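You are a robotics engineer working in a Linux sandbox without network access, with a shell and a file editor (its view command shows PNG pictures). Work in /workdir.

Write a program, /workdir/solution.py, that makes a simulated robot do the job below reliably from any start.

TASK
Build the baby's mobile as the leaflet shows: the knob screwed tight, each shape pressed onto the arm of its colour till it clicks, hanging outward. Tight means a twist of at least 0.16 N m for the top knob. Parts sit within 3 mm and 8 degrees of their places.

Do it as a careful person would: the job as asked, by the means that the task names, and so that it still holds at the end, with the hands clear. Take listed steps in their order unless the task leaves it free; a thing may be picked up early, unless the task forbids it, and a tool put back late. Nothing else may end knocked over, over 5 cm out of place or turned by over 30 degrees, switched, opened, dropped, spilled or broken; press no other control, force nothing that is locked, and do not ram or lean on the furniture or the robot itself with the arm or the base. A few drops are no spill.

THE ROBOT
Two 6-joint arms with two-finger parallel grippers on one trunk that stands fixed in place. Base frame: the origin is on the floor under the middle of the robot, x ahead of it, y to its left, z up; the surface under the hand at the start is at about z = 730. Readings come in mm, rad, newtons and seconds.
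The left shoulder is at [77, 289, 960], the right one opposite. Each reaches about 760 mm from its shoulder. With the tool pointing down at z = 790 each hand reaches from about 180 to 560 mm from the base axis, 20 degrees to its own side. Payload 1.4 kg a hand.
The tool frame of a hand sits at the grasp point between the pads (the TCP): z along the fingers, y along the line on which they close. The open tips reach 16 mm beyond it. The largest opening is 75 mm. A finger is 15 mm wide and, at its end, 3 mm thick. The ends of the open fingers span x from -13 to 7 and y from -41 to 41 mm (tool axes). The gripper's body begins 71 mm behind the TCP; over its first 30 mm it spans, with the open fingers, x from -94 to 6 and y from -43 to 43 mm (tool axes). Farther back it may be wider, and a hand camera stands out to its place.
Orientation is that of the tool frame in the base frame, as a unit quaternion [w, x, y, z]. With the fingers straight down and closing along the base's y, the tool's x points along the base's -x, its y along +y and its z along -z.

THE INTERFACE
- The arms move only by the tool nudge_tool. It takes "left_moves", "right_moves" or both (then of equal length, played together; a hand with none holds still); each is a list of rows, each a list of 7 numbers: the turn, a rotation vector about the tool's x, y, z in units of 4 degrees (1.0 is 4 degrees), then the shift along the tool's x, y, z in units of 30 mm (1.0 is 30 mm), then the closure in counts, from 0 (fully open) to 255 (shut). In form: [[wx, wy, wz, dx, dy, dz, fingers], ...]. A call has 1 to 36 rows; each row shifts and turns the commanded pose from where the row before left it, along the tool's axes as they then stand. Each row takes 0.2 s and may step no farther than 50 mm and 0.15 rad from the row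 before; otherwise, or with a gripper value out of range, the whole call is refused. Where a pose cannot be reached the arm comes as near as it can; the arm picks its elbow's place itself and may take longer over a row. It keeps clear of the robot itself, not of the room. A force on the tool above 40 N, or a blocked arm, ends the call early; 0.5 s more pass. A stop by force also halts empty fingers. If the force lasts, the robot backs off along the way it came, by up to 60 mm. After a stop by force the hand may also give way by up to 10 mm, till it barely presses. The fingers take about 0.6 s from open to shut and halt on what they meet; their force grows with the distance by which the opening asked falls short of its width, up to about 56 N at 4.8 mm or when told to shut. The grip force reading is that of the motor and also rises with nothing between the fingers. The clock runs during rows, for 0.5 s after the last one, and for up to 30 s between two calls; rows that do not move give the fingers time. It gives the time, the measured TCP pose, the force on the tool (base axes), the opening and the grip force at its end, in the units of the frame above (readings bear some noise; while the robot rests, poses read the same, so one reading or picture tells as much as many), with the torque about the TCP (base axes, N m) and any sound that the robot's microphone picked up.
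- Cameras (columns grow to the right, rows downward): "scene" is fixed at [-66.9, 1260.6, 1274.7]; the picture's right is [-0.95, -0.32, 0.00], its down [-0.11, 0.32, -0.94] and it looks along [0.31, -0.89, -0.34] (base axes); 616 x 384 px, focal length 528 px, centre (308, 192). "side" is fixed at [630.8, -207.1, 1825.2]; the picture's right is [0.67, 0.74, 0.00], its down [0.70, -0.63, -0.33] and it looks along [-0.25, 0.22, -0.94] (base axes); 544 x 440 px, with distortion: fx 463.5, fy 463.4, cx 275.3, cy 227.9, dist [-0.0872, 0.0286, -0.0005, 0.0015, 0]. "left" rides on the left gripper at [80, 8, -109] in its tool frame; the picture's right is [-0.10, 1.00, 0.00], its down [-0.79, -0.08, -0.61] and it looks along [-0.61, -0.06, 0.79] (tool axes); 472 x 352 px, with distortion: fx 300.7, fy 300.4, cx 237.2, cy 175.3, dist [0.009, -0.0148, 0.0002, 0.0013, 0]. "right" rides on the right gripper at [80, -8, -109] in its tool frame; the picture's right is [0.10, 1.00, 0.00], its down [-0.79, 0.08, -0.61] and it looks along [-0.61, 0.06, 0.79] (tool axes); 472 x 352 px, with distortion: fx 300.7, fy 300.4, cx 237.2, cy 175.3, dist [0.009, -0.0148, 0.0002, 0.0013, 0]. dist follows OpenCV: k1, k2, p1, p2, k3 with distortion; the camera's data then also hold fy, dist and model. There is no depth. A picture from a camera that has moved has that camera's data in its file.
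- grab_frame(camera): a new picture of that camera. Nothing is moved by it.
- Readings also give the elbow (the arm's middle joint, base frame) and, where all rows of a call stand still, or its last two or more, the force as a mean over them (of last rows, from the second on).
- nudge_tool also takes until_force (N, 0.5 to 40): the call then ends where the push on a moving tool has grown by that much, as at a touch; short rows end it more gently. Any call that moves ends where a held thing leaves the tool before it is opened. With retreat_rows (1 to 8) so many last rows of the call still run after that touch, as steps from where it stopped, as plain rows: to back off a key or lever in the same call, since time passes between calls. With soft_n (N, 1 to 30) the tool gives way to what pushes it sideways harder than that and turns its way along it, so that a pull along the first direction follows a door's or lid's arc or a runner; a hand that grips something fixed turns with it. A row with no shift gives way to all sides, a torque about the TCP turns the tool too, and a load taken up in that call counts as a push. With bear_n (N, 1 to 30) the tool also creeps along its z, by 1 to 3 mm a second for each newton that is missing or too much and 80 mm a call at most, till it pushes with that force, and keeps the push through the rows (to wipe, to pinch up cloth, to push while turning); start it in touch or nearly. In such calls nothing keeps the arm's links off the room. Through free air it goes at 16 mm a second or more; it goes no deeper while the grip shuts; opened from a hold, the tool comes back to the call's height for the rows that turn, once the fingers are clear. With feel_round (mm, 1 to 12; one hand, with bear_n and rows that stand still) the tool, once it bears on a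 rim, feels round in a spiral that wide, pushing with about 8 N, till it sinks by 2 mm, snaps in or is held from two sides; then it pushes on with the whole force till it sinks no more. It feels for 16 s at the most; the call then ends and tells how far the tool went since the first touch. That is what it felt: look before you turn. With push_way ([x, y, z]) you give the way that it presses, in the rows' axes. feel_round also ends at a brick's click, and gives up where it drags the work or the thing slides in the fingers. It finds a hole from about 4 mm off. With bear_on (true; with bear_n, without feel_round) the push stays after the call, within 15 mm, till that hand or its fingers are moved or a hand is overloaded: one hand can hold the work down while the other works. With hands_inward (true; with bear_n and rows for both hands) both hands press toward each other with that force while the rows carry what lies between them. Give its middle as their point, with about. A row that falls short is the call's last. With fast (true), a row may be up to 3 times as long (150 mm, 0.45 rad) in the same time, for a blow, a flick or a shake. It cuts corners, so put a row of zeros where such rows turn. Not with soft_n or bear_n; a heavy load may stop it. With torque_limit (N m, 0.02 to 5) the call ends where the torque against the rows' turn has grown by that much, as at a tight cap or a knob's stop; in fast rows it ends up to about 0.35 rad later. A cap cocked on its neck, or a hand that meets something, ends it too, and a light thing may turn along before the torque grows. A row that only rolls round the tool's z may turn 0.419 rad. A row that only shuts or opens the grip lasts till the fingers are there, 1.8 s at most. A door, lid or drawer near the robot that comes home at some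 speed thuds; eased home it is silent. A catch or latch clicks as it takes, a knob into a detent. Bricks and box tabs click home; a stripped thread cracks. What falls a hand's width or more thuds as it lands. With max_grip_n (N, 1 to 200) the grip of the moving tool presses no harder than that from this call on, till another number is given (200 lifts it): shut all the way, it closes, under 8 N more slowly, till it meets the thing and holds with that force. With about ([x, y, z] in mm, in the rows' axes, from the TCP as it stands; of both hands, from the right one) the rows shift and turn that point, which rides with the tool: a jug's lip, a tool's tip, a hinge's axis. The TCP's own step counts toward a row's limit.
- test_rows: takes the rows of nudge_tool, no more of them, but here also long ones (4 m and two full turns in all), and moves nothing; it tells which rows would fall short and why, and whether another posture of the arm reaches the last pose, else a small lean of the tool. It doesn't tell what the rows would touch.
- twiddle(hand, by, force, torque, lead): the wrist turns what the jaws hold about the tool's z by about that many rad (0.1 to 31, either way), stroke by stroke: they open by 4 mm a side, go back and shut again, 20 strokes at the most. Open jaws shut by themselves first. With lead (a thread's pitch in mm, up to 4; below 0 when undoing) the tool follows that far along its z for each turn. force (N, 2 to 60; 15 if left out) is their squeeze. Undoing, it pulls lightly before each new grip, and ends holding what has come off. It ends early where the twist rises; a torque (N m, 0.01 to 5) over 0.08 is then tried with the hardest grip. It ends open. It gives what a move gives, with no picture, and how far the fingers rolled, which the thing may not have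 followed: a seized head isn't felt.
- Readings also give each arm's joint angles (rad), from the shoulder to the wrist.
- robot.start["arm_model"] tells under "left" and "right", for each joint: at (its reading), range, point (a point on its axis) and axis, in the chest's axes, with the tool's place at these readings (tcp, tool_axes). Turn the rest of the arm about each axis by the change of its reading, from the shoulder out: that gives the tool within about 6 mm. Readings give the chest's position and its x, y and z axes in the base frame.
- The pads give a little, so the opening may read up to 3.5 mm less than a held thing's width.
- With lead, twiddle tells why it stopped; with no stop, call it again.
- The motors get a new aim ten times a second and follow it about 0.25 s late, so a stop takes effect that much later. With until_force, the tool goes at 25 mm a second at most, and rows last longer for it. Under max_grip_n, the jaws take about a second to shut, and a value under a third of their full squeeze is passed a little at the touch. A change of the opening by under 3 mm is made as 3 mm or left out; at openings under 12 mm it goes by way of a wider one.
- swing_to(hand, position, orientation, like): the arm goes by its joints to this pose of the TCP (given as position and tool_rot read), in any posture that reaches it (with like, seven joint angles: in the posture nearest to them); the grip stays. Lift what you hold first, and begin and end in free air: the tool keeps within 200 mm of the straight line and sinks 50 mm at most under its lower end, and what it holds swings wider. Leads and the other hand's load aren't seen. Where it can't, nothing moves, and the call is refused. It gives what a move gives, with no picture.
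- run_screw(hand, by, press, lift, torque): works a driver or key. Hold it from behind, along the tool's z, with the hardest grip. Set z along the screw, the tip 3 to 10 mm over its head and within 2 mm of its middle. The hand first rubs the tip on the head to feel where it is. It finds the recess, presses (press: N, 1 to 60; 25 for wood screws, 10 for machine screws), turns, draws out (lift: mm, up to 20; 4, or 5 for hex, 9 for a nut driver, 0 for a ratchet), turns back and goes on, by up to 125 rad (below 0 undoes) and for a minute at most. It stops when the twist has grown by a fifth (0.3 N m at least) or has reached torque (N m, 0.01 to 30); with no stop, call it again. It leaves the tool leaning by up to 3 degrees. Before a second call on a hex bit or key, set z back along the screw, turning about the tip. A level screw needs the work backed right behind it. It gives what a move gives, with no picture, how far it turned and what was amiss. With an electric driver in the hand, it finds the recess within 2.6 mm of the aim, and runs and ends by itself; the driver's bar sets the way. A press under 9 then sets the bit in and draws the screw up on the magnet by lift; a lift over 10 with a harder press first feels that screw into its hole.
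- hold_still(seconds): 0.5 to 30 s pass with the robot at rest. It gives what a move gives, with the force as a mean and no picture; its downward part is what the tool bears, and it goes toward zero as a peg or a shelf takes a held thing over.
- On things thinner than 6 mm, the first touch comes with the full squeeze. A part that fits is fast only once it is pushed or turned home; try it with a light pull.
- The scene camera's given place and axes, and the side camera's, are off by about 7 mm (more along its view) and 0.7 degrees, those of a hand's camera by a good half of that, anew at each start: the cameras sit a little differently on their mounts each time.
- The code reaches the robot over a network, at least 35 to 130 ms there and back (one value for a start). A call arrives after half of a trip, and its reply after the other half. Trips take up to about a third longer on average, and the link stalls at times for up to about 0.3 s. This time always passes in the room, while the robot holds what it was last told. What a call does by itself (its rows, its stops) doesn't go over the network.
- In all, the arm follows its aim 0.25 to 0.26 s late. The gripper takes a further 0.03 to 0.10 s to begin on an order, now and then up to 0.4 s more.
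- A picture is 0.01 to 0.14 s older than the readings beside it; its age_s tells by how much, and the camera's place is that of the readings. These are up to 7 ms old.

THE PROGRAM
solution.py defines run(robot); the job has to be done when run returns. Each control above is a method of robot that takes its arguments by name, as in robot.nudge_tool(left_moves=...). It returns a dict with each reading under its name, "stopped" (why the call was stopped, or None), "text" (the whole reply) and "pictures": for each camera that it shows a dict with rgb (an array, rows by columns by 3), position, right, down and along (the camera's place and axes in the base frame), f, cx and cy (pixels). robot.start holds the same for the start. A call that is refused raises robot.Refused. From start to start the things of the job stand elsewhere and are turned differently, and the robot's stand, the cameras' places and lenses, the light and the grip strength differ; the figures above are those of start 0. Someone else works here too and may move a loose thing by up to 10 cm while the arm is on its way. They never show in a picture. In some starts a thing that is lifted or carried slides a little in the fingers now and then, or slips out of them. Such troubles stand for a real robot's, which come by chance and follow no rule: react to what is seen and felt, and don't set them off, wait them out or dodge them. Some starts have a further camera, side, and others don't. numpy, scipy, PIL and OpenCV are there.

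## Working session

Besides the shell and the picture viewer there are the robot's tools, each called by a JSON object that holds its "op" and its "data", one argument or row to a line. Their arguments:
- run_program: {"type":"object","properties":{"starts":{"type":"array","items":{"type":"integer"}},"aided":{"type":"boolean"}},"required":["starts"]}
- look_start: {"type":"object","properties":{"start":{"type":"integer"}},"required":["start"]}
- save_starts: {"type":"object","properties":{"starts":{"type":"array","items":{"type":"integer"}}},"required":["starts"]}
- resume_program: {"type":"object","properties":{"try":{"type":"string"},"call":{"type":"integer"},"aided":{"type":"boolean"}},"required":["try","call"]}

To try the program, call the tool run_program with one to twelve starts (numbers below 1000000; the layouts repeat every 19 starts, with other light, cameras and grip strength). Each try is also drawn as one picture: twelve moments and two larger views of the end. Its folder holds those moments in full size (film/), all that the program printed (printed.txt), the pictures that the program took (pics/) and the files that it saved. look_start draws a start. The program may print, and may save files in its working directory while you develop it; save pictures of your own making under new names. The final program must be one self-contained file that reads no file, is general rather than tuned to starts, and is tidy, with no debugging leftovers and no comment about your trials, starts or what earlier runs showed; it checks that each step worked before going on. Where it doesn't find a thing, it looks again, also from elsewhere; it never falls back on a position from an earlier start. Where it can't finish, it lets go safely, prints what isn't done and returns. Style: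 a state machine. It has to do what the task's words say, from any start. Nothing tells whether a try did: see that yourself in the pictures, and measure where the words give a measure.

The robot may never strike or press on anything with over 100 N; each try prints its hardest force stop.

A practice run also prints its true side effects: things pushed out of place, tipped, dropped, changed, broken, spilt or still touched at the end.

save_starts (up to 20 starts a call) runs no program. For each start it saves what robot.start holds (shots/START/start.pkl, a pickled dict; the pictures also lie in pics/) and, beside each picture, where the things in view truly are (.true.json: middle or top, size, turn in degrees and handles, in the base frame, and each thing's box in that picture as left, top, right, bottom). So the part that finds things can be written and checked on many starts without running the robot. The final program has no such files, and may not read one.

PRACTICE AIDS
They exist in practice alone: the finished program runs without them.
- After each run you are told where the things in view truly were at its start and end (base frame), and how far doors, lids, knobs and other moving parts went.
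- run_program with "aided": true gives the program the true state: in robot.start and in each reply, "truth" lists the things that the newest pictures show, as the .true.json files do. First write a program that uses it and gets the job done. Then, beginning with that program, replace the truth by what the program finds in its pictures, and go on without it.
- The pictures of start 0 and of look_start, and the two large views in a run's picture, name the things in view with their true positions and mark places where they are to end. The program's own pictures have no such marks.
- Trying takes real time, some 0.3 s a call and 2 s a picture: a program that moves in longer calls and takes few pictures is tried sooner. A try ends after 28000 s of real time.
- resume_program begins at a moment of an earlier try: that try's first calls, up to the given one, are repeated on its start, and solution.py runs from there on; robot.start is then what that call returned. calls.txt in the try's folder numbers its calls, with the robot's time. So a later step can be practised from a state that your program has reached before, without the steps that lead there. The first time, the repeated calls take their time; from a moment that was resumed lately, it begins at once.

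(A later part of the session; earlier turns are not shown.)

```bash
cd /workdir; wc -l src/*.py dev/*.py; cat src/a_head.py src/b_kin.py
```

```text
    96 src/a_head.py
    77 src/b_kin.py
   233 src/c_mesh.py
   169 src/d_est.py
   459 src/e_vis.py
   419 src/f_plan.py
   225 src/g_move.py
    37 src/h_look.py
   239 src/i_job.py
    20 dev/b1.py
    43 dev/base0.py
    88 dev/base1.py
    36 dev/c1.py
    31 dev/c2.py
    28 dev/c3.py
    77 dev/cal0.py
    99 dev/cal1.py
    58 dev/cal2.py
    35 dev/dbg.py
    33 dev/e2.py
    25 dev/e3.py
    25 dev/e4.py
    31 dev/e5.py
    20 dev/g1.py
    10 dev/g2.py
    44 dev/g3.py
    98 dev/geo.py
    20 dev/k5.py
    12 dev/km.py
    36 dev/km2.py
    32 dev/km3.py
    15 dev/m1.py
    20 dev/p1.py
    20 dev/p2.py
    27 dev/p3.py
    13 dev/plib.py
    21 dev/replay.py
    38 dev/sh.py
    26 dev/sh1.py
    50 dev/sh2.py
    14 dev/show.py
    13 dev/st.py
     5 dev/st2.py
    28 dev/t1.py
    17 dev/t10.py
     4 dev/t11.py
    16 dev/t2.py
     5 dev/t3.py
     4 dev/t4.py
    11 dev/t5.py
     7 dev/t6.py
     4 dev/t7.py
     6 dev/t8.py
     4 dev/t9.py
     8 dev/trace.py
    88 dev/wrap.py
     2 dev/x1.py
    14 dev/xlib.py
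  3335 total
"""Builds the table mobile: foot, mast, hub disc, three arms, top knob, six shapes.

The hands' cameras match mesh models of the parts to their pictures. One Kalman filter keeps the parts' poses together
with the errors of both arms, so that every picture also calibrates the arm that took it. A planner chooses grasps and
paths that are free of collisions, and a state machine takes each part from where it lies to its seat and checks it.
Lengths are in mm and angles in rad, unless a name says degrees. A pose is a 4 x 4 matrix.
"""
import copy
from collections import namedtuple
from functools import lru_cache

import cv2
import numpy as np
from scipy.spatial import ConvexHull, cKDTree
from scipy.spatial.transform import Rotation

# ---------------------------------------------------------------------------------------------------------------------
# Poses

AHEAD, LEFT, UP = np.eye(3)
DEGREE = np.pi / 180
norm = np.linalg.norm


def unit(vector):
    return np.asarray(vector, float) / norm(vector)


def frame(position=(0, 0, 0), turn=(0, 0, 0)):
    """The pose with this position and this turn, given as a rotation vector or as a matrix."""
    pose, turn = np.eye(4), np.array(turn, float)
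    pose[:3, :3] = turn if turn.ndim == 2 else cv2.Rodrigues(turn)[0]
    pose[:3, 3] = position
    return pose


def shift(x=0.0, y=0.0, z=0.0):
    return frame((x, y, z))


def spin(axis, degrees):
    return frame(turn=axis * degrees * DEGREE)


def inverse(pose):
    return frame(-pose[:3, 3] @ pose[:3, :3], pose[:3, :3].T)


def carried(pose, points):
    return points @ pose[:3, :3].T + pose[:3, 3]


def twist(pose):
    """Position and rotation vector of a pose, as six numbers."""
    return np.concatenate([pose[:3, 3], Rotation.from_matrix(pose[:3, :3]).as_rotvec()])


def untwist(six):
    return frame(six[:3], six[3:])


def between(start, end):
    return twist(inverse(start) @ end)


def adjoint(pose):
    """Takes a small twist given in the pose's own frame to the frame in which the pose is given."""
    (x, y, z), turn, out = pose[:3, 3], pose[:3, :3], np.zeros((6, 6))
    out[:3, :3] = out[3:, 3:] = turn
    out[:3, 3:] = np.array([[0, -z, y], [z, 0, -x], [-y, x, 0]]) @ turn
    return out


def swing(start, end):
    """The smallest turn that takes one direction to another."""
    start, end = unit(start), unit(end)
    axis = np.cross(start, end)
    if norm(axis) < 1e-6:
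        axis = np.cross(start, np.roll(start, 1) + (0.3, 0.5, 0.7))
    return frame(turn=unit(axis) * np.arccos(np.clip(start @ end, -1, 1)))


def turned(pose, turn, centre=None):
    """The pose after a turn given in the outer frame, about its own origin or about another centre."""
    centre = pose[:3, 3] if centre is None else np.asarray(centre, float)
    return frame(centre) @ turn @ frame(-centre) @ pose


def spread(across, along, tilt_degrees, yaw_degrees, axis=UP):
    """Covariance of a twist, from its deviations across and along an axis, and in tilt of it and yaw about it."""
    on, cov = np.outer(axis, axis), np.zeros((6, 6))
    cov[:3, :3] = across ** 2 * (np.eye(3) - on) + along ** 2 * on
    cov[3:, 3:] = (tilt_degrees ** 2 * (np.eye(3) - on) + yaw_degrees ** 2 * on) * DEGREE ** 2
    return cov


# ---------------------------------------------------------------------------------------------------------------------
# The arms

SIDES = {"left": 1, "right": -1}
OTHER = {"left": "right", "right": "left"}
SHOULDERS = {side: np.array([60.0, 300.0 * sign, 960.0]) for side, sign in SIDES.items()}
SHOULDER_OFFSET, UPPER_ARM, FOREARM, ELBOW_KINK, WRIST_LINK = 20.0, 264.0, np.hypot(60, 245), np.arctan2(60, 245), 74.0
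WRIST_TO_TCP = np.array([44.0, 0.0, 166.3])
LINK_MASSES = np.array([1.4, 1.0, 0.47, 0.4, 0.6])
# The elbow stops short of its full stretch, where the force reading is of no use.
LOWEST = np.array([-2.0, -1.3, 0.5, -1.536, 0.035, -2.059])
HIGHEST = np.array([2.0, 2.05, 2.95, 1.536, 3.107, 2.059])
FULL_OPENING = 75.0


def arm_chain(side, joints):
    """A point on each joint's axis, the axes, and the tool's pose."""
    sign = SIDES[side]
    out = np.array([np.cos(joints[0]), -sign * np.sin(joints[0]), 0])
    across = np.array([-out[1], out[0], 0])
    pitch = joints[1] + joints[2] + joints[3]
    angles = np.array([joints[1], joints[1] + joints[2] - ELBOW_KINK, pitch, pitch + np.pi / 2])
    upper, fore, link, swivel = np.sin(angles)[:, None] * out + np.cos(angles)[:, None] * UP
    steps = [SHOULDERS[side], SHOULDER_OFFSET * out, UPPER_ARM * upper, FOREARM * fore, WRIST_LINK * link, 0 * UP]
    points = np.cumsum(steps, 0)
    z = link * np.sin(joints[4]) - sign * across * np.cos(joints[4])
    y = across * np.sin(joints[4]) + sign * link * np.cos(joints[4])
    cos, sin = np.cos(joints[5]), sign * np.sin(joints[5])
    turn = np.stack([swivel * cos - y * sin, y * cos + swivel * sin, z], 1)
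    axes = np.array([-sign * UP, across, across, across, -sign * swivel, -sign * z])
    return points, axes, frame(points[5] + turn @ WRIST_TO_TCP, turn)


def tool_pose(side, joints):
    return arm_chain(side, joints)[2]


def arm_joints(side, poses):
    """The joint angles for one pose of the tool or for an array of them; NaN where it is out of reach."""
    sign = SIDES[side]
    x, z = poses[..., :3, 0], poses[..., :3, 2]
    wrist = poses[..., :3, 3] - poses[..., :3, :3] @ WRIST_TO_TCP - SHOULDERS[side]
    heading = np.arctan2(wrist[..., 1], wrist[..., 0])
    cos, sin = np.cos(heading), np.sin(heading)
    pitch = np.arctan2(z[..., 0] * cos + z[..., 1] * sin, z[..., 2]) % (2 * np.pi)
    swivel = np.stack([np.cos(pitch) * cos, np.cos(pitch) * sin, -np.sin(pitch)], -1)
    sideways = np.arccos(np.clip(sign * (z[..., 0] * sin - z[..., 1] * cos), -1, 1))
    roll = np.arctan2(-sign * np.sum(np.cross(z, swivel) * x, -1), np.sum(swivel * x, -1))
    out = np.hypot(wrist[..., 0], wrist[..., 1]) - SHOULDER_OFFSET - WRIST_LINK * np.sin(pitch)
    up = wrist[..., 2] - WRIST_LINK * np.cos(pitch)
    bend = (out ** 2 + up ** 2 - UPPER_ARM ** 2 - FOREARM ** 2) / (2 * UPPER_ARM * FOREARM)
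    bend = np.arccos(np.where(np.abs(bend) < 1, bend, np.nan))
    lean = np.arctan2(out, up) - np.arctan2(FOREARM * np.sin(bend), UPPER_ARM + FOREARM * np.cos(bend))
    return np.stack([-sign * heading, lean, bend + ELBOW_KINK, pitch - lean - bend - ELBOW_KINK, sideways, roll], -1)


def leeway(joints):
    """How far the joints are from their nearest limit; below zero if they are beyond it."""
    return np.nan_to_num(np.minimum(joints - LOWEST, HIGHEST - joints).min(-1), nan=-1.0)


def weight_torques(side, joints):
    """The torques (N m) of the arm's own weight about its joints."""
    points, axes, tool = arm_chain(side, joints)
    centres = np.vstack([(points[1:4] + points[2:5]) / 2, points[4], points[4] + 70 * tool[:3, 2]])
    beyond = np.triu(np.ones((6, 5)), -1) * LINK_MASSES
    moment = beyond @ centres - beyond.sum(1)[:, None] * points
    return 9.81e-3 * (moment[:, 0] * axes[:, 1] - moment[:, 1] * axes[:, 0])


def camera_mount(side):
    """The pose of a hand's camera in the tool frame, as built."""
    sign = SIDES[side]
    axes = np.array([[-0.0975 * sign, 0.9952, 0], [-0.7873, -0.077 * sign, -0.6118], [-0.609, -0.0595 * sign, 0.791]])
    return frame((80, 7.65 * sign, -109), Rotation.from_matrix(axes.T).as_matrix())
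```

```bash
cd /workdir; cat src/c_mesh.py
```

```text
# ---------------------------------------------------------------------------------------------------------------------
# Meshes: a solid is a pair (vertices, triangles)


def ring(count, z, radius=None, flats=None):
    """Points round the z axis: on a circle, or on a hexagon with a flat toward +x."""
    angle = np.arange(count) * 2 * np.pi / count + np.pi / 6
    if flats is None:
        radius = radius / np.sqrt(np.cos(np.pi / count))
    else:
        radius = flats / 2 / np.cos((angle + np.pi / 6) % (np.pi / 3) - np.pi / 6)
    return np.stack([radius * np.cos(angle), radius * np.sin(angle), np.full(count, float(z))], 1)


def triangulate(points):
    """Ear clipping of a counter-clockwise polygon."""
    def area(a, b, c):
        return (b[0] - a[0]) * (c[1] - a[1]) - (b[1] - a[1]) * (c[0] - a[0])

    points, left, out = np.asarray(points).tolist(), list(range(len(points))), []
    while len(left) > 2:
        for k in range(len(left)):
            ear = left[k - 2], left[k - 1], left[k]
            a, b, c = (points[i] for i in ear)
            inside = (min(area(a, b, p), area(b, c, p), area(c, a, p)) > -1e-9
                      for p in (points[i] for i in left if i not in ear))
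            if area(a, b, c) > 1e-9 and not any(inside):
                break
        out.append(ear)
        del left[k - 1]
    return out


def loft(*rings, hollow=False):
    """A solid through rings of equal length. A hollow one joins the last ring to the first; else both are capped."""
    n, m = len(rings[0]), len(rings)
    faces = []
    for k in range(m if hollow else m - 1):
        for i in range(n):
            a, b, c, d = k * n + i, k * n + (i + 1) % n, (k + 1) % m * n + (i + 1) % n, (k + 1) % m * n + i
            faces += [(a, b, c), (a, c, d)]
    if not hollow:
        faces += [(c, b, a) for a, b, c in triangulate(rings[0][:, :2])]
        faces += [tuple((m - 1) * n + i for i in ear) for ear in triangulate(rings[-1][:, :2])]
    return np.concatenate(rings), np.array(faces)


def prism(outline, z0, z1):
    outline = np.array(outline, float)
    if cv2.contourArea(outline.astype(np.float32), True) < 0:
        outline = outline[::-1]
    return loft(*(np.column_stack([outline, np.full(len(outline), z)]) for z in (z0, z1)))


def box(x0, x1, y0, y1, z0, z1):
    return prism([(x0, y0), (x1, y0), (x1, y1), (x0, y1)], z0, z1)


def cylinder(radius, z0, z1, count=12):
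    return loft(ring(count, z0, radius), ring(count, z1, radius))


def put(pose, solid):
    return carried(pose, solid[0]), solid[1]


class Model:
    """A mesh of (solid, colour) pieces, with samples along its edges and a cloud of points on its surface.

    Beyond round_from, the model's facets stand for a body of revolution, and so tell nothing of its yaw. The slide is
    the twist, and its range, under which most of the outline stays as it is.
    """

    def __init__(self, pieces, spacing=2.5, round_from=np.inf, yaw_period=360, slide=None):
        offsets = np.cumsum([0] + [len(solid[0]) for solid, _ in pieces])
        self.verts = np.concatenate([solid[0] for solid, _ in pieces])
        self.faces = np.concatenate([solid[1] + offset for (solid, _), offset in zip(pieces, offsets)])
        self.colours = np.concatenate([[COLOURS.index(colour)] * len(solid[1]) for solid, colour in pieces])
        self.main_colour = COLOURS.index(pieces[0][1])
        self.yaw_period, self.slide = yaw_period, slide
        corners = self.verts[self.faces]
        normals = np.cross(corners[:, 1] - corners[:, 0], corners[:, 2] - corners[:, 0])
        areas = norm(normals, axis=1) / 2
        self.normals = normals / np.maximum(2 * areas[:, None], 1e-9)
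        volumes = np.sum(normals * corners[:, 0], 1)
        self.mass_centre = volumes @ corners.sum(1) / (4 * volumes.sum())
        self.middle = (self.verts.min(0) + self.verts.max(0)) / 2
        self.radius = norm(self.verts - self.middle, axis=1).max()
        self.sample_edges(spacing)
        self.round = norm(self.points[:, :2], axis=1) >= round_from
        random = np.random.default_rng(0)
        count = int(min(areas.sum() / 12, 1200))
        self.cloud_faces = random.choice(len(areas), count, p=areas / areas.sum())
        self.cloud = np.einsum("nk,nki->ni", random.dirichlet(np.ones(3), count), corners[self.cloud_faces])
        self.shell = np.concatenate([self.cloud, self.points[self.sharp], self.verts])

    def sample_edges(self, spacing):
        owner = {(face[i - 1], face[i]): k for k, face in enumerate(self.faces.tolist()) for i in range(3)}
        edges = np.array([(i, j, k, owner[j, i]) for (i, j), k in owner.items() if i < j])
        flatness = np.sum(self.normals[edges[:, 2]] * self.normals[edges[:, 3]], 1)
        edges, flatness = edges[flatness < 0.9999], flatness[flatness < 0.9999]
        along = self.verts[edges[:, 1]] - self.verts[edges[:, 0]]
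        length = norm(along, axis=1)
        count = np.maximum(1, np.round(length / spacing)).astype(int)
        index = np.repeat(np.arange(len(edges)), count)
        part = np.concatenate([(np.arange(n) + 0.5) / n for n in count])
        self.points = self.verts[edges[index, 0]] + along[index] * part[:, None]
        self.steps = (along / count[:, None])[index]
        self.sides = edges[index, 2:]
        self.sharp = flatness[index] < 0.8

    @lru_cache(maxsize=None)
    def rests(self):
        """The poses in which the model lies steadily on the plane z = 0."""
        hull, found = ConvexHull(self.verts), []
        heights = -(hull.equations[:, :3] @ self.mass_centre + hull.equations[:, 3])
        for k in np.argsort(heights):
            down = hull.equations[k, :3]
            pose = shift(z=-hull.equations[k, 3]) @ swing(down, -UP)
            points, centre = carried(pose, self.verts), carried(pose, self.mass_centre)
            footprint = cv2.convexHull(points[points[:, 2] < 0.3, :2].astype(np.float32))
            alike = (abs(down[2] + other[2, 2]) < 0.1 if self.yaw_period < 360 else down @ other[2, :3] < -0.98
                     for other in found)
            if cv2.pointPolygonTest(footprint, centre[:2].tolist(), True) > 0.05 * heights[k] and not any(alike):
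                found.append(pose)
        return found


def first_hit(rays, verts, faces):
    """For rays (x / z, y / z) and a mesh in a camera's frame, the depth at which each ray meets it, or infinity."""
    a, b, c = verts[faces].transpose(1, 0, 2)
    sides = np.stack([np.cross(b, c), np.cross(c, a), np.cross(a, b)])
    volume = np.sum(a * sides[0], 1)
    front = (volume < -1e-9) & (np.maximum(np.maximum(a[:, 2], b[:, 2]), c[:, 2]) > 0)
    if not front.any():
        return np.full(len(rays), np.inf)
    weights = np.column_stack([rays, np.ones(len(rays))]) @ (sides[:, front] / volume[front, None]).transpose(0, 2, 1)
    return 1 / np.maximum(np.where(weights.min(0) >= 0, weights.sum(0), 0).max(1), 1e-12)


# ---------------------------------------------------------------------------------------------------------------------
# The things

COLOURS = ["dark", "green", "wood", "white", "pink", "red", "orange", "yellow", "teal", "blue", "purple", "steel"]
TABLE_Z, BOARD_Z = 730.0, 739.0
BOARD_HALF = np.array([460.0, 170.0])
POSTS = [(x, y) for x in (215, 300, 385) for y in (-35, 95)]
POST_HEIGHT = 85.0
FOOT_RADIUS, BOSS_RADIUS, BOSS_TOP, SOCKET_DEPTH = 62.0, 22.2, 42.0, 30.0
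MAST_SHOULDER, SPIGOT_TOP, STUD_TOP = 160.0, 196.0, 210.0
DISC_HEIGHT, ARM_HEIGHT, BAR_TOP, PIN_RADIUS, PIN_TOP = 8.0, 10.0, 9.5, 105.0, 19.2
KNOB_RADIUS, KNOB_HEIGHT, CAP_RADIUS, CAP_HEIGHT = 14.6, 25.0, 9.0, 12.5
# The arms from the lowest to the highest, each with its colours toward +x and -x, and its yaw in degrees.
ARMS = {"yellow/blue arm": ("yellow", "blue", 180), "pink/teal arm": ("pink", "teal", 240),
        "orange/purple arm": ("orange", "purple", 300)}
SHAPES = {"cloud": "blue", "fish": "teal", "moon": "purple", "star": "yellow", "heart": "pink", "sun": "orange"}
PARTS = ["foot", "mast", "disc", *ARMS, "knob", *SHAPES]


def arc(radius, start, end, count, centre=(0, -53.9)):
    angle = np.linspace(start, end, count) * DEGREE
    return np.column_stack([radius * np.cos(angle), radius * np.sin(angle)]) + centre


def plate_outline(shape):
    """The outline of a shape's plate in y and z, with the origin in the mouth of its cap."""
    if shape in ("star", "sun"):
        points, outer, inner = (5, 27.6, 13.8) if shape == "star" else (10, 26.7, 20.0)
        return arc(np.tile([outer, inner], points), 90, 450 - 180 / points, 2 * points)
    if shape == "heart":
        t = np.arange(28) * 2 * np.pi / 28
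        rise = 13 * np.cos(t) - 5 * np.cos(2 * t) - 2 * np.cos(3 * t) - np.cos(4 * t)
        return np.column_stack([26.2 * np.sin(t) ** 3, 1.61 * rise - 49.8])
    if shape == "moon":
        return np.concatenate([arc(25.8, 55.3, 304.7, 17, (-0.2, -53.9)), arc(21.2, 252, 108, 9, (14.4, -53.9))])
    if shape == "cloud":
        half = np.array([(3.5, -31.8), (7.5, -33.1), (12.8, -38.5), (17.6, -40.7), (22.4, -44.4), (27.1, -50.0),
                         (27.9, -57.0), (24.1, -62.8), (16.3, -64.6)])
        return np.concatenate([half, half[::-1] * (-1, 1)])
    return [(27.7, -49.2), (21.1, -39.9), (10.8, -34.9), (-3.0, -34.1), (-15.2, -46.0), (-27.7, -37.4), (-27.7, -60.1),
            (-15.1, -52.1), (-2.6, -62.5), (10.9, -63.1), (21.3, -57.5)]


def build_models():
    foot = [ring(48, z, radius) for z, radius in ((1.6, 62), (23, 62), (25.6, 59.5), (25.8, 22), (41, 22), (42, 21))]
    socket = [ring(48, z, flats=flats) for z, flats in ((42, 23.5), (39.6, 20.7), (1.6, 20.7))]
    mast = [ring(6, z, flats=flats) for z, flats in ((0, 20.1), (160, 20.1), (160, 14.1), (196, 14.1))]
    disc = [ring(36, 0, 26), ring(36, 8, 26), ring(36, 8, flats=14.4), ring(36, 0, flats=14.4)]
    hub = [ring(6, z, flats=flats) for z, flats in ((0, 32.4), (10, 32.4), (10, 14.4), (0, 14.4))]
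    knob = [ring(24, z, radius) for z, radius in ((0, 11.1), (4.8, 14.5), (19, 14.5), (25, 10.1))]
    posts = [(put(shift(x, y), solid), "wood") for x, y in POSTS
             for solid in (cylinder(9, 0, POST_HEIGHT), cylinder(2.4, POST_HEIGHT, 96, 6))]
    models = {
        "board": Model([(box(-456, 456, -166, 166, -0.1, 0), "green")] + posts, 8),
        "leaflet": Model([(put(spin(LEFT, 27), box(0, 2, -210, 210, 0, 297)), "white")], 10),
        "foot": Model([(loft(*foot, *socket, hollow=True), "white"), (cylinder(59.5, 0, 1.6, 24), "dark")], 6, 15, 60,
                      (0, 0, 0, 0, 0, 0.52)),
        "mast": Model([(loft(*mast), "wood"), (cylinder(2.5, 196, STUD_TOP), "steel")], 3, np.inf, 60, (0, 0, 30, 0, 0, 0)),
        "disc": Model([(loft(*disc, hollow=True), "white")], 3.5, 15, 60, (0, 0, 0, 0, 0, 0.52)),
        "knob": Model([(loft(*knob), "red")], 3, 0, 15)}
    for name, (ahead, behind, _) in ARMS.items():
        bars = [(box(16.2, 115, -8.9, 8.9, 0.5, 9.5), ahead), (box(-115, -16.2, -8.9, 8.9, 0.5, 9.5), behind)]
        pins = [(put(shift(x), cylinder(2.7, 9.5, PIN_TOP)), "wood") for x in (PIN_RADIUS, -PIN_RADIUS)]
        models[name] = Model(bars + [(loft(*hub, hollow=True), "wood")] + pins, 3, slide=(20, 0, 0, 0, 0, 0))
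    upright = frame(turn=[[0, 0, 1], [1, 0, 0], [0, 1, 0]])
    for name, colour in SHAPES.items():
        solids = [cylinder(CAP_RADIUS, 0, CAP_HEIGHT, 18), box(7, 22.7, -3.9, 3.9, 5.6, 11.9),
                  box(15.8, 22.2, -2.8, 2.8, -45.6, 6), put(upright, prism(plate_outline(name), 15.3, 22.8))]
        models[name] = Model([(solid, colour) for solid in solids], 2)
    return models


MODELS = build_models()
# Sections through a finger from its root to its tip: z, the x of its back and front, the y of its inside and outside.
FINGER = [(-57.8, -95.8, 7.8, 2.0, 23.5), (-50, -66.8, 6.3, 2.4, 22.7), (-19.6, -36.6, 6.5, 1.1, 10.2),
          (-12.7, -29.2, 6.2, 0.7, 7.5), (2.2, -16.4, 6.2, 0.0, 4.6), (14.2, -5.0, 5.8, 0.0, 2.8)]
FINGER_REACH = 16.0


def finger_sections(opening, sign):
    sections = [np.array([(back, inner, z), (front, inner, z), (front, outer, z), (back, outer, z)])
                for z, back, front, inner, outer in FINGER]
    return [((section + (0, opening / 2, 0)) * (1, sign, 1))[::sign] for section in sections]


@lru_cache(maxsize=None)
def gripper_model(opening):
    """What a camera sees of a gripper whose fingers are this far apart."""
    fingers = [loft(*finger_sections(opening, sign)) for sign in (1, -1)]
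    body = [box(-95, 10, -50, 50, -90, -64), put(shift(-44), cylinder(30, -200, -90, 8))]
    return Model([(solid, "dark") for solid in fingers + body], 3)
```

```bash
cd /workdir; cat src/f_plan.py
```

```text
# ---------------------------------------------------------------------------------------------------------------------
# Keeping clear

STAND = np.array([-300.0, -460.0, 790.0]), np.array([165.0, 460.0, 858.0])
LEVERS = np.array([700, 700, 520, 320, 260, 170])  # how far a joint may move any point of the arm, for each rad
FAR = 60.0


class Pieces:
    """A union of convex pieces, each given by its corners."""

    def __init__(self, pieces):
        planes = [np.unique(ConvexHull(corners).equations.round(3), axis=0) for corners in pieces]
        self.corners, self.planes = np.concatenate(pieces), np.concatenate(planes)
        self.starts = np.cumsum([0] + [len(each) for each in planes[:-1]])

    def distance(self, points):
        return np.maximum.reduceat(self.planes[:, :3] @ points.T + self.planes[:, 3:], self.starts).min(0)


def build_gripper():
    sections = finger_sections(0, 1)
    sections[-1][:, 2] = FINGER_REACH
    root = np.concatenate([sections[0], sections[0] - (0, 0, 14), sections[1]])
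    finger = Pieces([np.concatenate(sections[2:]), np.concatenate(sections[1:3]) - (3, 0, 0), root])
    camera = put(frame((66, 0, -114), LEFT * 38 * DEGREE), box(-13, 13, -19, 19, -13, 13))
    body = [box(-96, 11, -51, 51, -109, -57), put(shift(-44), cylinder(31, -200, -90, 8)), camera,
            box(-20, 66, -12, 12, -126, -110)]
    return finger, Pieces([solid[0] for solid in body])


FINGER_PIECES, BODY_PIECES = build_gripper()


def finger_distance(points, opening):
    """How far points of the tool frame are from the fingers."""
    return FINGER_PIECES.distance(np.column_stack([points[:, 0], np.abs(points[:, 1]) - opening / 2, points[:, 2]]))


def gripper_distance(points, opening):
    return np.minimum(finger_distance(points, opening), BODY_PIECES.distance(points))


def gripper_corners(opening):
    finger = FINGER_PIECES.corners + (0, opening / 2, 0)
    return np.concatenate([finger, finger * (1, -1, 1), BODY_PIECES.corners])


def link_balls(points, axes, sign):
    """Centres of balls that cover an arm from its shoulder to its wrist, and their radii."""
    lines = [np.linspace(points[k], points[k + 1], count, endpoint=False) for k, count in ((1, 5), (2, 6), (3, 2))]
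    centres = np.vstack(lines + [points[4], points[4] + 55 * sign * axes[4]])
    return centres, np.array([55.0] * 9 + [48.0] * 2 + [42.0] * 4)


class Obstacles:
    """All that one arm has to keep clear of, with what it holds; poses may put things elsewhere, or nowhere."""

    def __init__(self, world, side, poses=None, other_arm=True):
        self.world, self.side = world, side
        poses = {name: world.pose(name) for name in world.things()} | (poses or {})
        clouds, balls = [np.zeros((1, 3))], [(centre[None], np.array([radius])) for centre, radius in world.clutter]
        for name, pose in poses.items():
            holder = world.parent[world.root(name)] if name in world else None
            if pose is not None and holder != side and (other_arm or holder is None):
                shell = MODELS[name].shell
                clouds.append(carried(pose, shell[shell[:, 2] > 1] if name == "board" else shell))
        held = [carried(world.relative(side, name), MODELS[name].shell[::len(MODELS[name].shell) // 250 + 1])
                for name in world.things() if world.parent[world.root(name)] == side]
        self.load = np.concatenate(held) if held else None
        if other_arm:
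            other = OTHER[side]
            points, axes, tool = world.chain(other, world.joints[other])
            clouds.append(carried(tool, gripper_model(round(world.opening[other])).shell))
            balls += [link_balls(points, axes, SIDES[other]),
                      (carried(tool, np.array([(66.0, 0, -114), (20, 0, -118), (-82, 0, -100)])), np.array([24.0, 20, 25]))]
        self.points = np.concatenate(clouds)
        self.tree = cKDTree(self.points)
        self.centres = np.concatenate([centres for centres, _ in balls] + [[(0, 0, 0)]])
        self.radii = np.concatenate([radii for _, radii in balls] + [[0]])

    def off_ground(self, points):
        return points[:, 2] - self.world.ground(points)

    def off_fixed(self, points):
        """Distance from the robot's stand, from clutter and from the other arm's links."""
        stand = norm(np.maximum(np.maximum(STAND[0] - points, points - STAND[1]), 0), axis=1)
        return np.minimum(stand, (norm(points[:, None] - self.centres, axis=2) - self.radii).min(1))

    def roomy(self, tools, opening):
        """A quick and rough test of many poses of the tool: whether the gripper may be clear there."""
        balls = np.array([(0, opening / 2, 8, 22), (0, -opening / 2, 8, 22), (-15, 0, -35, 40), (-44, 0, -85, 62),
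                          (-44, 0, -165, 52), (66, 0, -114, 34)])
        centres = (balls[:, :3] @ tools[:, :3, :3].transpose(0, 2, 1) + tools[:, None, :3, 3]).reshape(-1, 3)
        room = np.minimum(self.tree.query(centres, distance_upper_bound=70)[0], self.off_ground(centres))
        return (np.minimum(room, self.off_fixed(centres)).reshape(-1, len(balls)) > balls[:, 3]).all(1)

    def gaps(self, joints, opening):
        """The least gaps of the gripper to the ground, of the gripper to things, of the rest of the arm and of its load."""
        points, axes, tool = self.world.chain(self.side, joints)
        corners = carried(tool, gripper_corners(opening))
        near = carried(inverse(tool), self.points)
        near = near[(np.abs(near - (-8, 0, -92)) < np.array([92, 65, 108]) + FAR / 2).all(1)]
        gripper = min(gripper_distance(near, opening).min(initial=FAR / 2),
                      (gripper_distance(carried(inverse(tool), self.centres), opening) - self.radii).min())
        centres, radii = link_balls(points, axes, SIDES[self.side])
        links = np.minimum(self.tree.query(centres, distance_upper_bound=120)[0], self.off_ground(centres))
        links = np.minimum(links, self.off_fixed(centres)) - radii
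        rest, load = min(links[1:].min(), self.off_fixed(corners).min()), FAR
        if self.load is not None:
            held = carried(tool, self.load)
            load = min(self.tree.query(held, distance_upper_bound=FAR)[0].min(), self.off_ground(held).min(),
                       self.off_fixed(held).min())
        return np.array([self.off_ground(corners).min(), gripper, rest, load])

    def spare(self, joints, opening, margins):
        """By how much the gaps exceed these margins."""
        return (self.gaps(joints, opening) - margins).min() if leeway(joints) > -0.03 else -FAR

    def free(self, start, end, opening, margins):
        """Whether the joints can go straight from start to end."""
        length, done = LEVERS @ np.abs(end - start) + 1e-6, 0.0
        while done < length:
            spare = self.spare(start + (end - start) * done / length, opening, margins)
            if spare < 0:
                return False
            done += 1.6 * (spare + max(2.0, 0.7 * margins.min()))
        return True

    def route(self, start, end, opening, margin=14.0):
        """Waypoints in joint space from start to end, or None. Two trees grow toward each other, then get pruned."""
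        margins = np.minimum(margin, np.minimum(self.gaps(start, opening), self.gaps(end, opening)) - 1)
        if self.free(start, end, opening, margins):
            return [start, end]
        trees = [[[start]], [[end]]]
        for attempt in range(260):
            growing, other = trees[attempt % 2], trees[1 - attempt % 2]
            aim = start + (end - start) * RANDOM.uniform(-0.1, 1.1) + (0, -0.25, -0.1, 0.2, 0, 0)
            aim = np.clip(aim + RANDOM.normal(0, 0.15 + attempt / 400, 6), LOWEST + 0.05, HIGHEST - 0.05)
            branch = min(growing, key=lambda path: LEVERS @ np.abs(path[-1] - aim))
            for part in (1, 0.4, 0.15):
                tip = branch[-1] + part * (aim - branch[-1])
                if self.spare(tip, opening, margins) > 0 and self.free(tip, branch[-1], opening, margins):
                    growing.append(branch + [tip])
                    partner = min(other, key=lambda path: LEVERS @ np.abs(path[-1] - tip))
                    if self.free(tip, partner[-1], opening, margins):
                        path = growing[-1] + partner[::-1]
                        return self.pruned(path if attempt % 2 == 0 else path[::-1], opening, margins)
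                    break
        return None

    def pruned(self, path, opening, margins):
        for _ in range(2):
            fine = np.concatenate([np.linspace(a, b, 3, endpoint=False) for a, b in zip(path, path[1:])] + [path[-1:]])
            path, k = [fine[0]], 0
            while k < len(fine) - 1:
                k = next((j for j in range(len(fine) - 1, k + 1, -1) if self.free(fine[k], fine[j], opening, margins)), k + 1)
                path.append(fine[k])
            path = path[::-1]
        return path


# ---------------------------------------------------------------------------------------------------------------------
# Grasps

Grasps = namedtuple("Grasps", "tools widths pinches costs")
FINGER_PLAY = 5.0  # how far each finger stands off a thing before and after it is gripped
# For each kind of part: the point that is pinched, the width there, the azimuths of the fingers' line, and a cost.
EVERY_15 = range(0, 360, 15)
PINCHES = {
    "foot": [((0, 0, 36), 44.4, EVERY_15, 0)],
    "mast": [((0, 0, z), width, range(start, 360, 60), cost + abs(z - 95) / 80)
             for z in (70, 95, 120, 145) for width, start, cost in ((20.1, 0, 0), (23.2, 30, 0.3))],
    "disc": [((0, 0, 5.5), 52, EVERY_15, 0)],
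    "arm": [((0, 0, 6), 32.4, (60, 120, 240, 300), 0)] + [((x, 0, 6), 17.8, (90, 270), 0.4) for x in (-34, 34)],
    "knob": [((0, 0, 12), 29.2, EVERY_15, 0)],
    "shape": [((0, 0, 8), 18, (90 + turn, 270 + turn), abs(turn) / 60) for turn in (0, -20, 20, -40, 40)]}
# Where on the pads the pinched point may lie (x and z in the tool frame), and a cost.
PAD_POINTS = [(0, 7, 0), (0, 10, 0.1), (0.5, 12.5, 0.2), (3, 9, 0.3), (3, 12.5, 0.4), (-2.5, 12.5, 0.4)]


def kind(name):
    return "arm" if name in ARMS else "shape" if name in SHAPES else name


@lru_cache(maxsize=None)
def grasps_of(name):
    """The tool's poses in the part's frame at which only the pads touch it."""
    shell, found = MODELS[name].shell[::2], []
    if name == "foot":
        shell = np.concatenate([shell, MODELS["mast"].shell[::2] + (BOSS_TOP - SOCKET_DEPTH) * UP])
    for point, width, azimuths, cost in PINCHES[kind(name)]:
        for azimuth in azimuths:
            for pitch in range(0, 360, 10):
                for x, z, pad_cost in PAD_POINTS:
                    tool = frame(point) @ spin(UP, azimuth - 90) @ spin(LEFT, pitch) @ shift(-x, 0, -z)
                    near = carried(inverse(tool), shell)
                    if BODY_PIECES.distance(near[::3]).min() > 6 and min(
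                            finger_distance(near, width + extra).min() for extra in (1.6, 2 * FINGER_PLAY)) > 0.3:
                        found.append((tool, width, point, cost + pad_cost))
    return Grasps(*(np.array(column, float) for column in zip(*found)))


def posture_cost(joints):
    """Grows as the joints near their limits; infinite beyond them."""
    room = leeway(joints)
    return np.where(room > 0.05, 0.08 / np.maximum(room, 0.05), np.inf)


def tilt_cost(name, tools, seated):
    """How little these poses of the tool suit a part that lies about, or one that is on its seat."""
    lean = np.arccos(np.clip(-tools[:, 2, 2], -1, 1))
    if name == "knob" and seated:
        # A lean toward the camera's side brings the wrist near the thread's axis, which allows long strokes.
        return np.where((tools[:, 2, 0] < 0.01) & (lean < 0.8), 2 * np.abs(lean - 0.35), np.inf)
    return lean ** 2 * (0.15 if seated and kind(name) in ("mast", "shape") else 0.7)


# ---------------------------------------------------------------------------------------------------------------------
# Where the parts go

SIXTHS = [spin(UP, 60 * k) for k in range(6)]
STACK_TOP = MAST_SHOULDER + DISC_HEIGHT + 3 * ARM_HEIGHT
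THREAD_START = STUD_TOP - 4.5
LIFT = 35.0
# A part's pose on its parent, and how far above that it first meets the guide and is clear of all.
Seat = namedtuple("Seat", "parent pose entry rise")
Place = namedtuple("Place", "pose rise seat", defaults=(LIFT, None))


def yaw_of(pose):
    return np.arctan2(pose[1, 0], pose[0, 0]) / DEGREE


def wrapped(degrees, period=360):
    return (degrees + period / 2) % period - period / 2


def best_yaw(site):
    """The yaw of the lowest arm with which the pink pin faces the right shoulder; the right hand then reaches all six."""
    x, y, _ = SHOULDERS["right"] - site
    return np.arctan2(y, x) / DEGREE - 55


def seats_of(world, name):
    if name == "mast":
        return [Seat("foot", shift(z=BOSS_TOP - SOCKET_DEPTH) @ turn, SOCKET_DEPTH, SOCKET_DEPTH + 15) for turn in SIXTHS]
    if name == "knob":
        return [Seat("mast", shift(z=THREAD_START) @ spin(UP, yaw), 4.5, 16) for yaw in range(0, 360, 45)]
    if name in SHAPES:
        arm = next(arm for arm in ARMS if SHAPES[name] in ARMS[arm])
        return [Seat(arm, spin(UP, 180 * ARMS[arm].index(SHAPES[name])) @ shift(PIN_RADIUS, 0, BAR_TOP), PIN_TOP - BAR_TOP, 22)]
    height, turns = MAST_SHOULDER, SIXTHS
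    if name in ARMS:
        level, mast = list(ARMS).index(name), world.pose("mast")
        height += DISC_HEIGHT + level * ARM_HEIGHT
        # The mobile is built a little short of its best yaw, as tightening the knob turns it on.
        lowest = yaw_of(world.value[list(ARMS)[0]]) if level else best_yaw(mast[:3, 3]) + FINAL_TURN - yaw_of(mast)
        turns = [SIXTHS[(round(lowest / 60) + level) % 6]]
    return [Seat("mast", shift(z=height) @ turn, SPIGOT_TOP - height, STUD_TOP - height + 12) for turn in turns]


FINAL_TURN = 20
CELL = 5.0
FLOOR_PLAN = np.stack(np.meshgrid(np.arange(100, 900, CELL), np.arange(-800, 800, CELL), [BOARD_Z], indexing="ij"), -1)[:, :, 0]


def off_edge(world, points):
    """How far inside the board's edge points lie."""
    return (BOARD_HALF - np.abs(carried(inverse(world.pose("board")), points)[..., :2])).min(-1)


def off_things(world, names, points):
    """How far points are from these things, as seen from above."""
    shells = [carried(world.pose(name), MODELS[name].shell) for name in names if name in world]
    shells = np.concatenate([shell[shell[:, 2] > BOARD_Z + 1] if name == "board" else shell
                             for name, shell in zip(names, shells)] + [np.zeros((1, 3))])
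    return cKDTree(shells[:, :2]).query(points[..., :2], distance_upper_bound=300)[0]


def crowding(world, name, sites):
    """By how much a loose part is too near each site: for the foot to stand there, or for a hand to take the part."""
    reach = {"mast": 0, "disc": 110}.get(name, 175)
    pinch = carried(world.pose(name), np.array(PINCHES[kind(name)][0][0], float))
    return np.maximum(FOOT_RADIUS + 14 - off_things(world, [name], sites), reach - norm((sites - pinch)[..., :2], axis=-1))


def choose_site(world):
    """A place for the foot that both hands reach well, and from which few parts have to be cleared."""
    sites = FLOOR_PLAN[(FLOOR_PLAN[..., 0] >= 305) & (off_edge(world, FLOOR_PLAN) > FOOT_RADIUS - 10)]
    left, right = (norm((sites - shoulder)[:, :2], axis=1) for shoulder in SHOULDERS.values())
    cost = 1.5 * np.maximum(0, left - 355) + np.maximum(0, right - 420)
    cost += 3 * np.maximum(0, 175 - off_things(world, ["board"], sites))
    for name in PARTS[1:]:
        if name in world:
            too_near = crowding(world, name, sites)
            cost += 100 * (too_near > -4) + 0.3 * np.clip(too_near + 25, 0, 25)
    return sites[cost.argmin()]


def resting_places(world, name, site, count=260):
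    """Some poses in which a part can be put down on the board, each with a cost that grows as it gets hemmed in."""
    others = [other for other in world.things() if world.root(other) != name]
    room = np.minimum(off_things(world, others, FLOOR_PLAN), 30 + 3 * (off_edge(world, FLOOR_PLAN) - 12))
    room = np.minimum(room, norm((FLOOR_PLAN - site)[..., :2], axis=-1) - (FOOT_RADIUS if name == "mast" else 140))
    spots = FLOOR_PLAN[::3, ::3][(room[::3, ::3] > 20) & (FLOOR_PLAN[::3, ::3, 0] > 230)]
    model, found = MODELS[name], []
    for rest in model.rests():
        centre = carried(rest, model.mass_centre)
        change = 0.6 * (rest[2, :3] @ world.pose(name)[2, :3] < 0.9 and name != "mast")
        for yaw in range(0, 360, 20) if centre[2] < 25 else ():
            pose = spin(UP, yaw) @ shift(-centre[0], -centre[1]) @ rest
            cells = ((spots[:, None] + carried(pose, model.cloud[:60]) - FLOOR_PLAN[0, 0])[..., :2] / CELL).round().astype(int)
            least = room[cells[..., 0].clip(0, len(room) - 1), cells[..., 1].clip(0, room.shape[1] - 1)].min(1)
            for k in np.flatnonzero(least > 13):
                cost = change + 14 / min(least[k], 60) + norm(spots[k, :2] - (350, 0)) / 900
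                found.append((cost + RANDOM.uniform(0, 1.5), cost, spots[k], pose))
    return [(cost, Place(frame(spot) @ pose)) for _, cost, spot, pose in sorted(found, key=lambda entry: entry[0])[:count]]


# ---------------------------------------------------------------------------------------------------------------------
# Choosing a hand and a grasp

Transfer = namedtuple("Transfer", "side grasp width pinch goal cost")
BACK_OFF = 45.0  # how far along its fingers a hand comes in to a grasp, and leaves it
GRASP_GAPS = np.array([0.8, 2.5, 10, -FAR])
DETOUR_COST = 1.5


class Planner:
    """Plans how a part gets from where it is to one of some places. If it is held, its grasp is the only one."""

    def __init__(self, world, name, held_by=None, shunned=()):
        self.world, self.name, self.start = world, name, Place(world.pose(name))
        self.grasps, self.sides = grasps_of(name), list(SIDES)
        if held_by:
            self.grasps = Grasps(inverse(world.value[name])[None], np.array([held_by.width]), held_by.pinch[None], np.zeros(1))
            self.start, self.sides = None, [held_by.side]
        gone = dict.fromkeys([name] + world.children(name))
        self.obstacles = {side: Obstacles(world, side, gone, other_arm=False) for side in self.sides}
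        self.extras = {side: self.grasps.costs + sum(self.likeness(earlier) for earlier in shunned if earlier.side == side)
                       for side in self.sides}
        self.known = {}

    def likeness(self, transfer):
        return np.exp(-(norm(self.grasps.tools[:, :3, :3] - transfer.grasp[:3, :3], axis=(1, 2)) / 0.6) ** 2)

    def costs(self, side, place):
        """For each grasp, how awkward it is at a place, by the arm's reach and the ground, till clear tells more."""
        if place is None:
            return np.zeros(1)
        key = side, place.pose.tobytes()
            tools = place.pose @ self.grasps.tools
            cost = np.max([posture_cost(self.world.rough_joints(side, each))
                           for each in (tools, shift(z=place.rise + 5) @ tools, tools @ shift(z=-BACK_OFF))], 0)
            lowest = (tools[:, 2, :3] @ gripper_corners(0).T).min(1) + tools[:, 2, 3]
            lowest -= np.abs(tools[:, 2, 1]) * (self.grasps.widths / 2 + FINGER_PLAY)
            above = lowest - self.world.ground(carried(place.pose, MODELS[self.name].middle))
            cost += np.select([above > 1.6, above > 0.8, above > -12], [0, 0.2, 2], np.inf)
            self.known[key] = cost + tilt_cost(self.name, tools, place.seat is not None), set()
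        return self.known[key][0]

    def clear(self, side, place, k):
        """Whether the hand is clear of everything at this grasp, on its way in and on its way up."""
        if place is None:
            return True
        costs, checked = self.costs(side, place), self.known[side, place.pose.tobytes()][1]
        if k not in checked and np.isfinite(costs[k]):
            tool, opening = place.pose @ self.grasps.tools[k], self.grasps.widths[k] + 2 * FINGER_PLAY
            poses = [tool] + [way for part in (1, 0.3, 0.65)
                              for way in (tool @ shift(z=-part * BACK_OFF), shift(z=part * place.rise) @ tool)]
            if any(self.obstacles[side].spare(self.world.joints_for(side, each), opening, GRASP_GAPS) < 0 for each in poses):
                costs[k] = np.inf
            checked.add(k)
        return np.isfinite(costs[k])

    def estimate(self, start, goals):
        """The best transfer as far as is known: its cost, hand, goal and grasp."""
        options = [(self.extras[side] + self.costs(side, start) + self.costs(side, goal), side, goal)
                   for side in self.sides for goal in goals]
        costs, side, goal = min(options, key=lambda option: option[0].min())
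        return costs.min(), side, goal, costs.argmin()

    def transfer(self, start, goals, dearest=np.inf):
        while True:
            cost, side, goal, k = self.estimate(start, goals)
            if cost >= dearest:
                return None
            if self.clear(side, start, k) and self.clear(side, goal, k):
                return Transfer(side, self.grasps.tools[k], self.grasps.widths[k], self.grasps.pinches[k], goal, cost)

    def detour(self, rests, goals, dearest=np.inf):
        """The transfer to the resting place from which the part goes on best, or, with no goals, to the best one."""
        def bound(cost, place):
            return cost + self.estimate(self.start, [place])[0] + (self.estimate(place, goals)[0] if goals else 0)

        queue = sorted(((bound(*rest), k) for k, rest in enumerate(rests)), reverse=True)
        best = None
        for _ in range(150):
            if not queue or queue[-1][0] >= dearest - 0.2:
                break
            k = queue.pop()[1]
            cost, place = rests[k]
            first = bound(cost, place) < dearest and self.transfer(self.start, [place], dearest - cost)
            second = first and goals and self.transfer(place, goals, dearest - cost - first.cost)
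            if second or (first and not goals):
                best, dearest = first, cost + first.cost + (second.cost if second else 0)
        return best

    def plan(self, goals, site):
        """The next transfer on the way to one of the goals, or None. With no goals, the part is just put aside."""
        direct = self.transfer(self.start, goals) if goals else None
        if self.name == "foot" or (direct and (self.start is None or direct.cost < 4)):
            return direct
        rests = resting_places(self.world, self.name, site)
        if self.start is None or not goals:
            return self.detour(rests, [])
        return self.detour(rests, goals, direct.cost - DETOUR_COST if direct else np.inf) or direct
```

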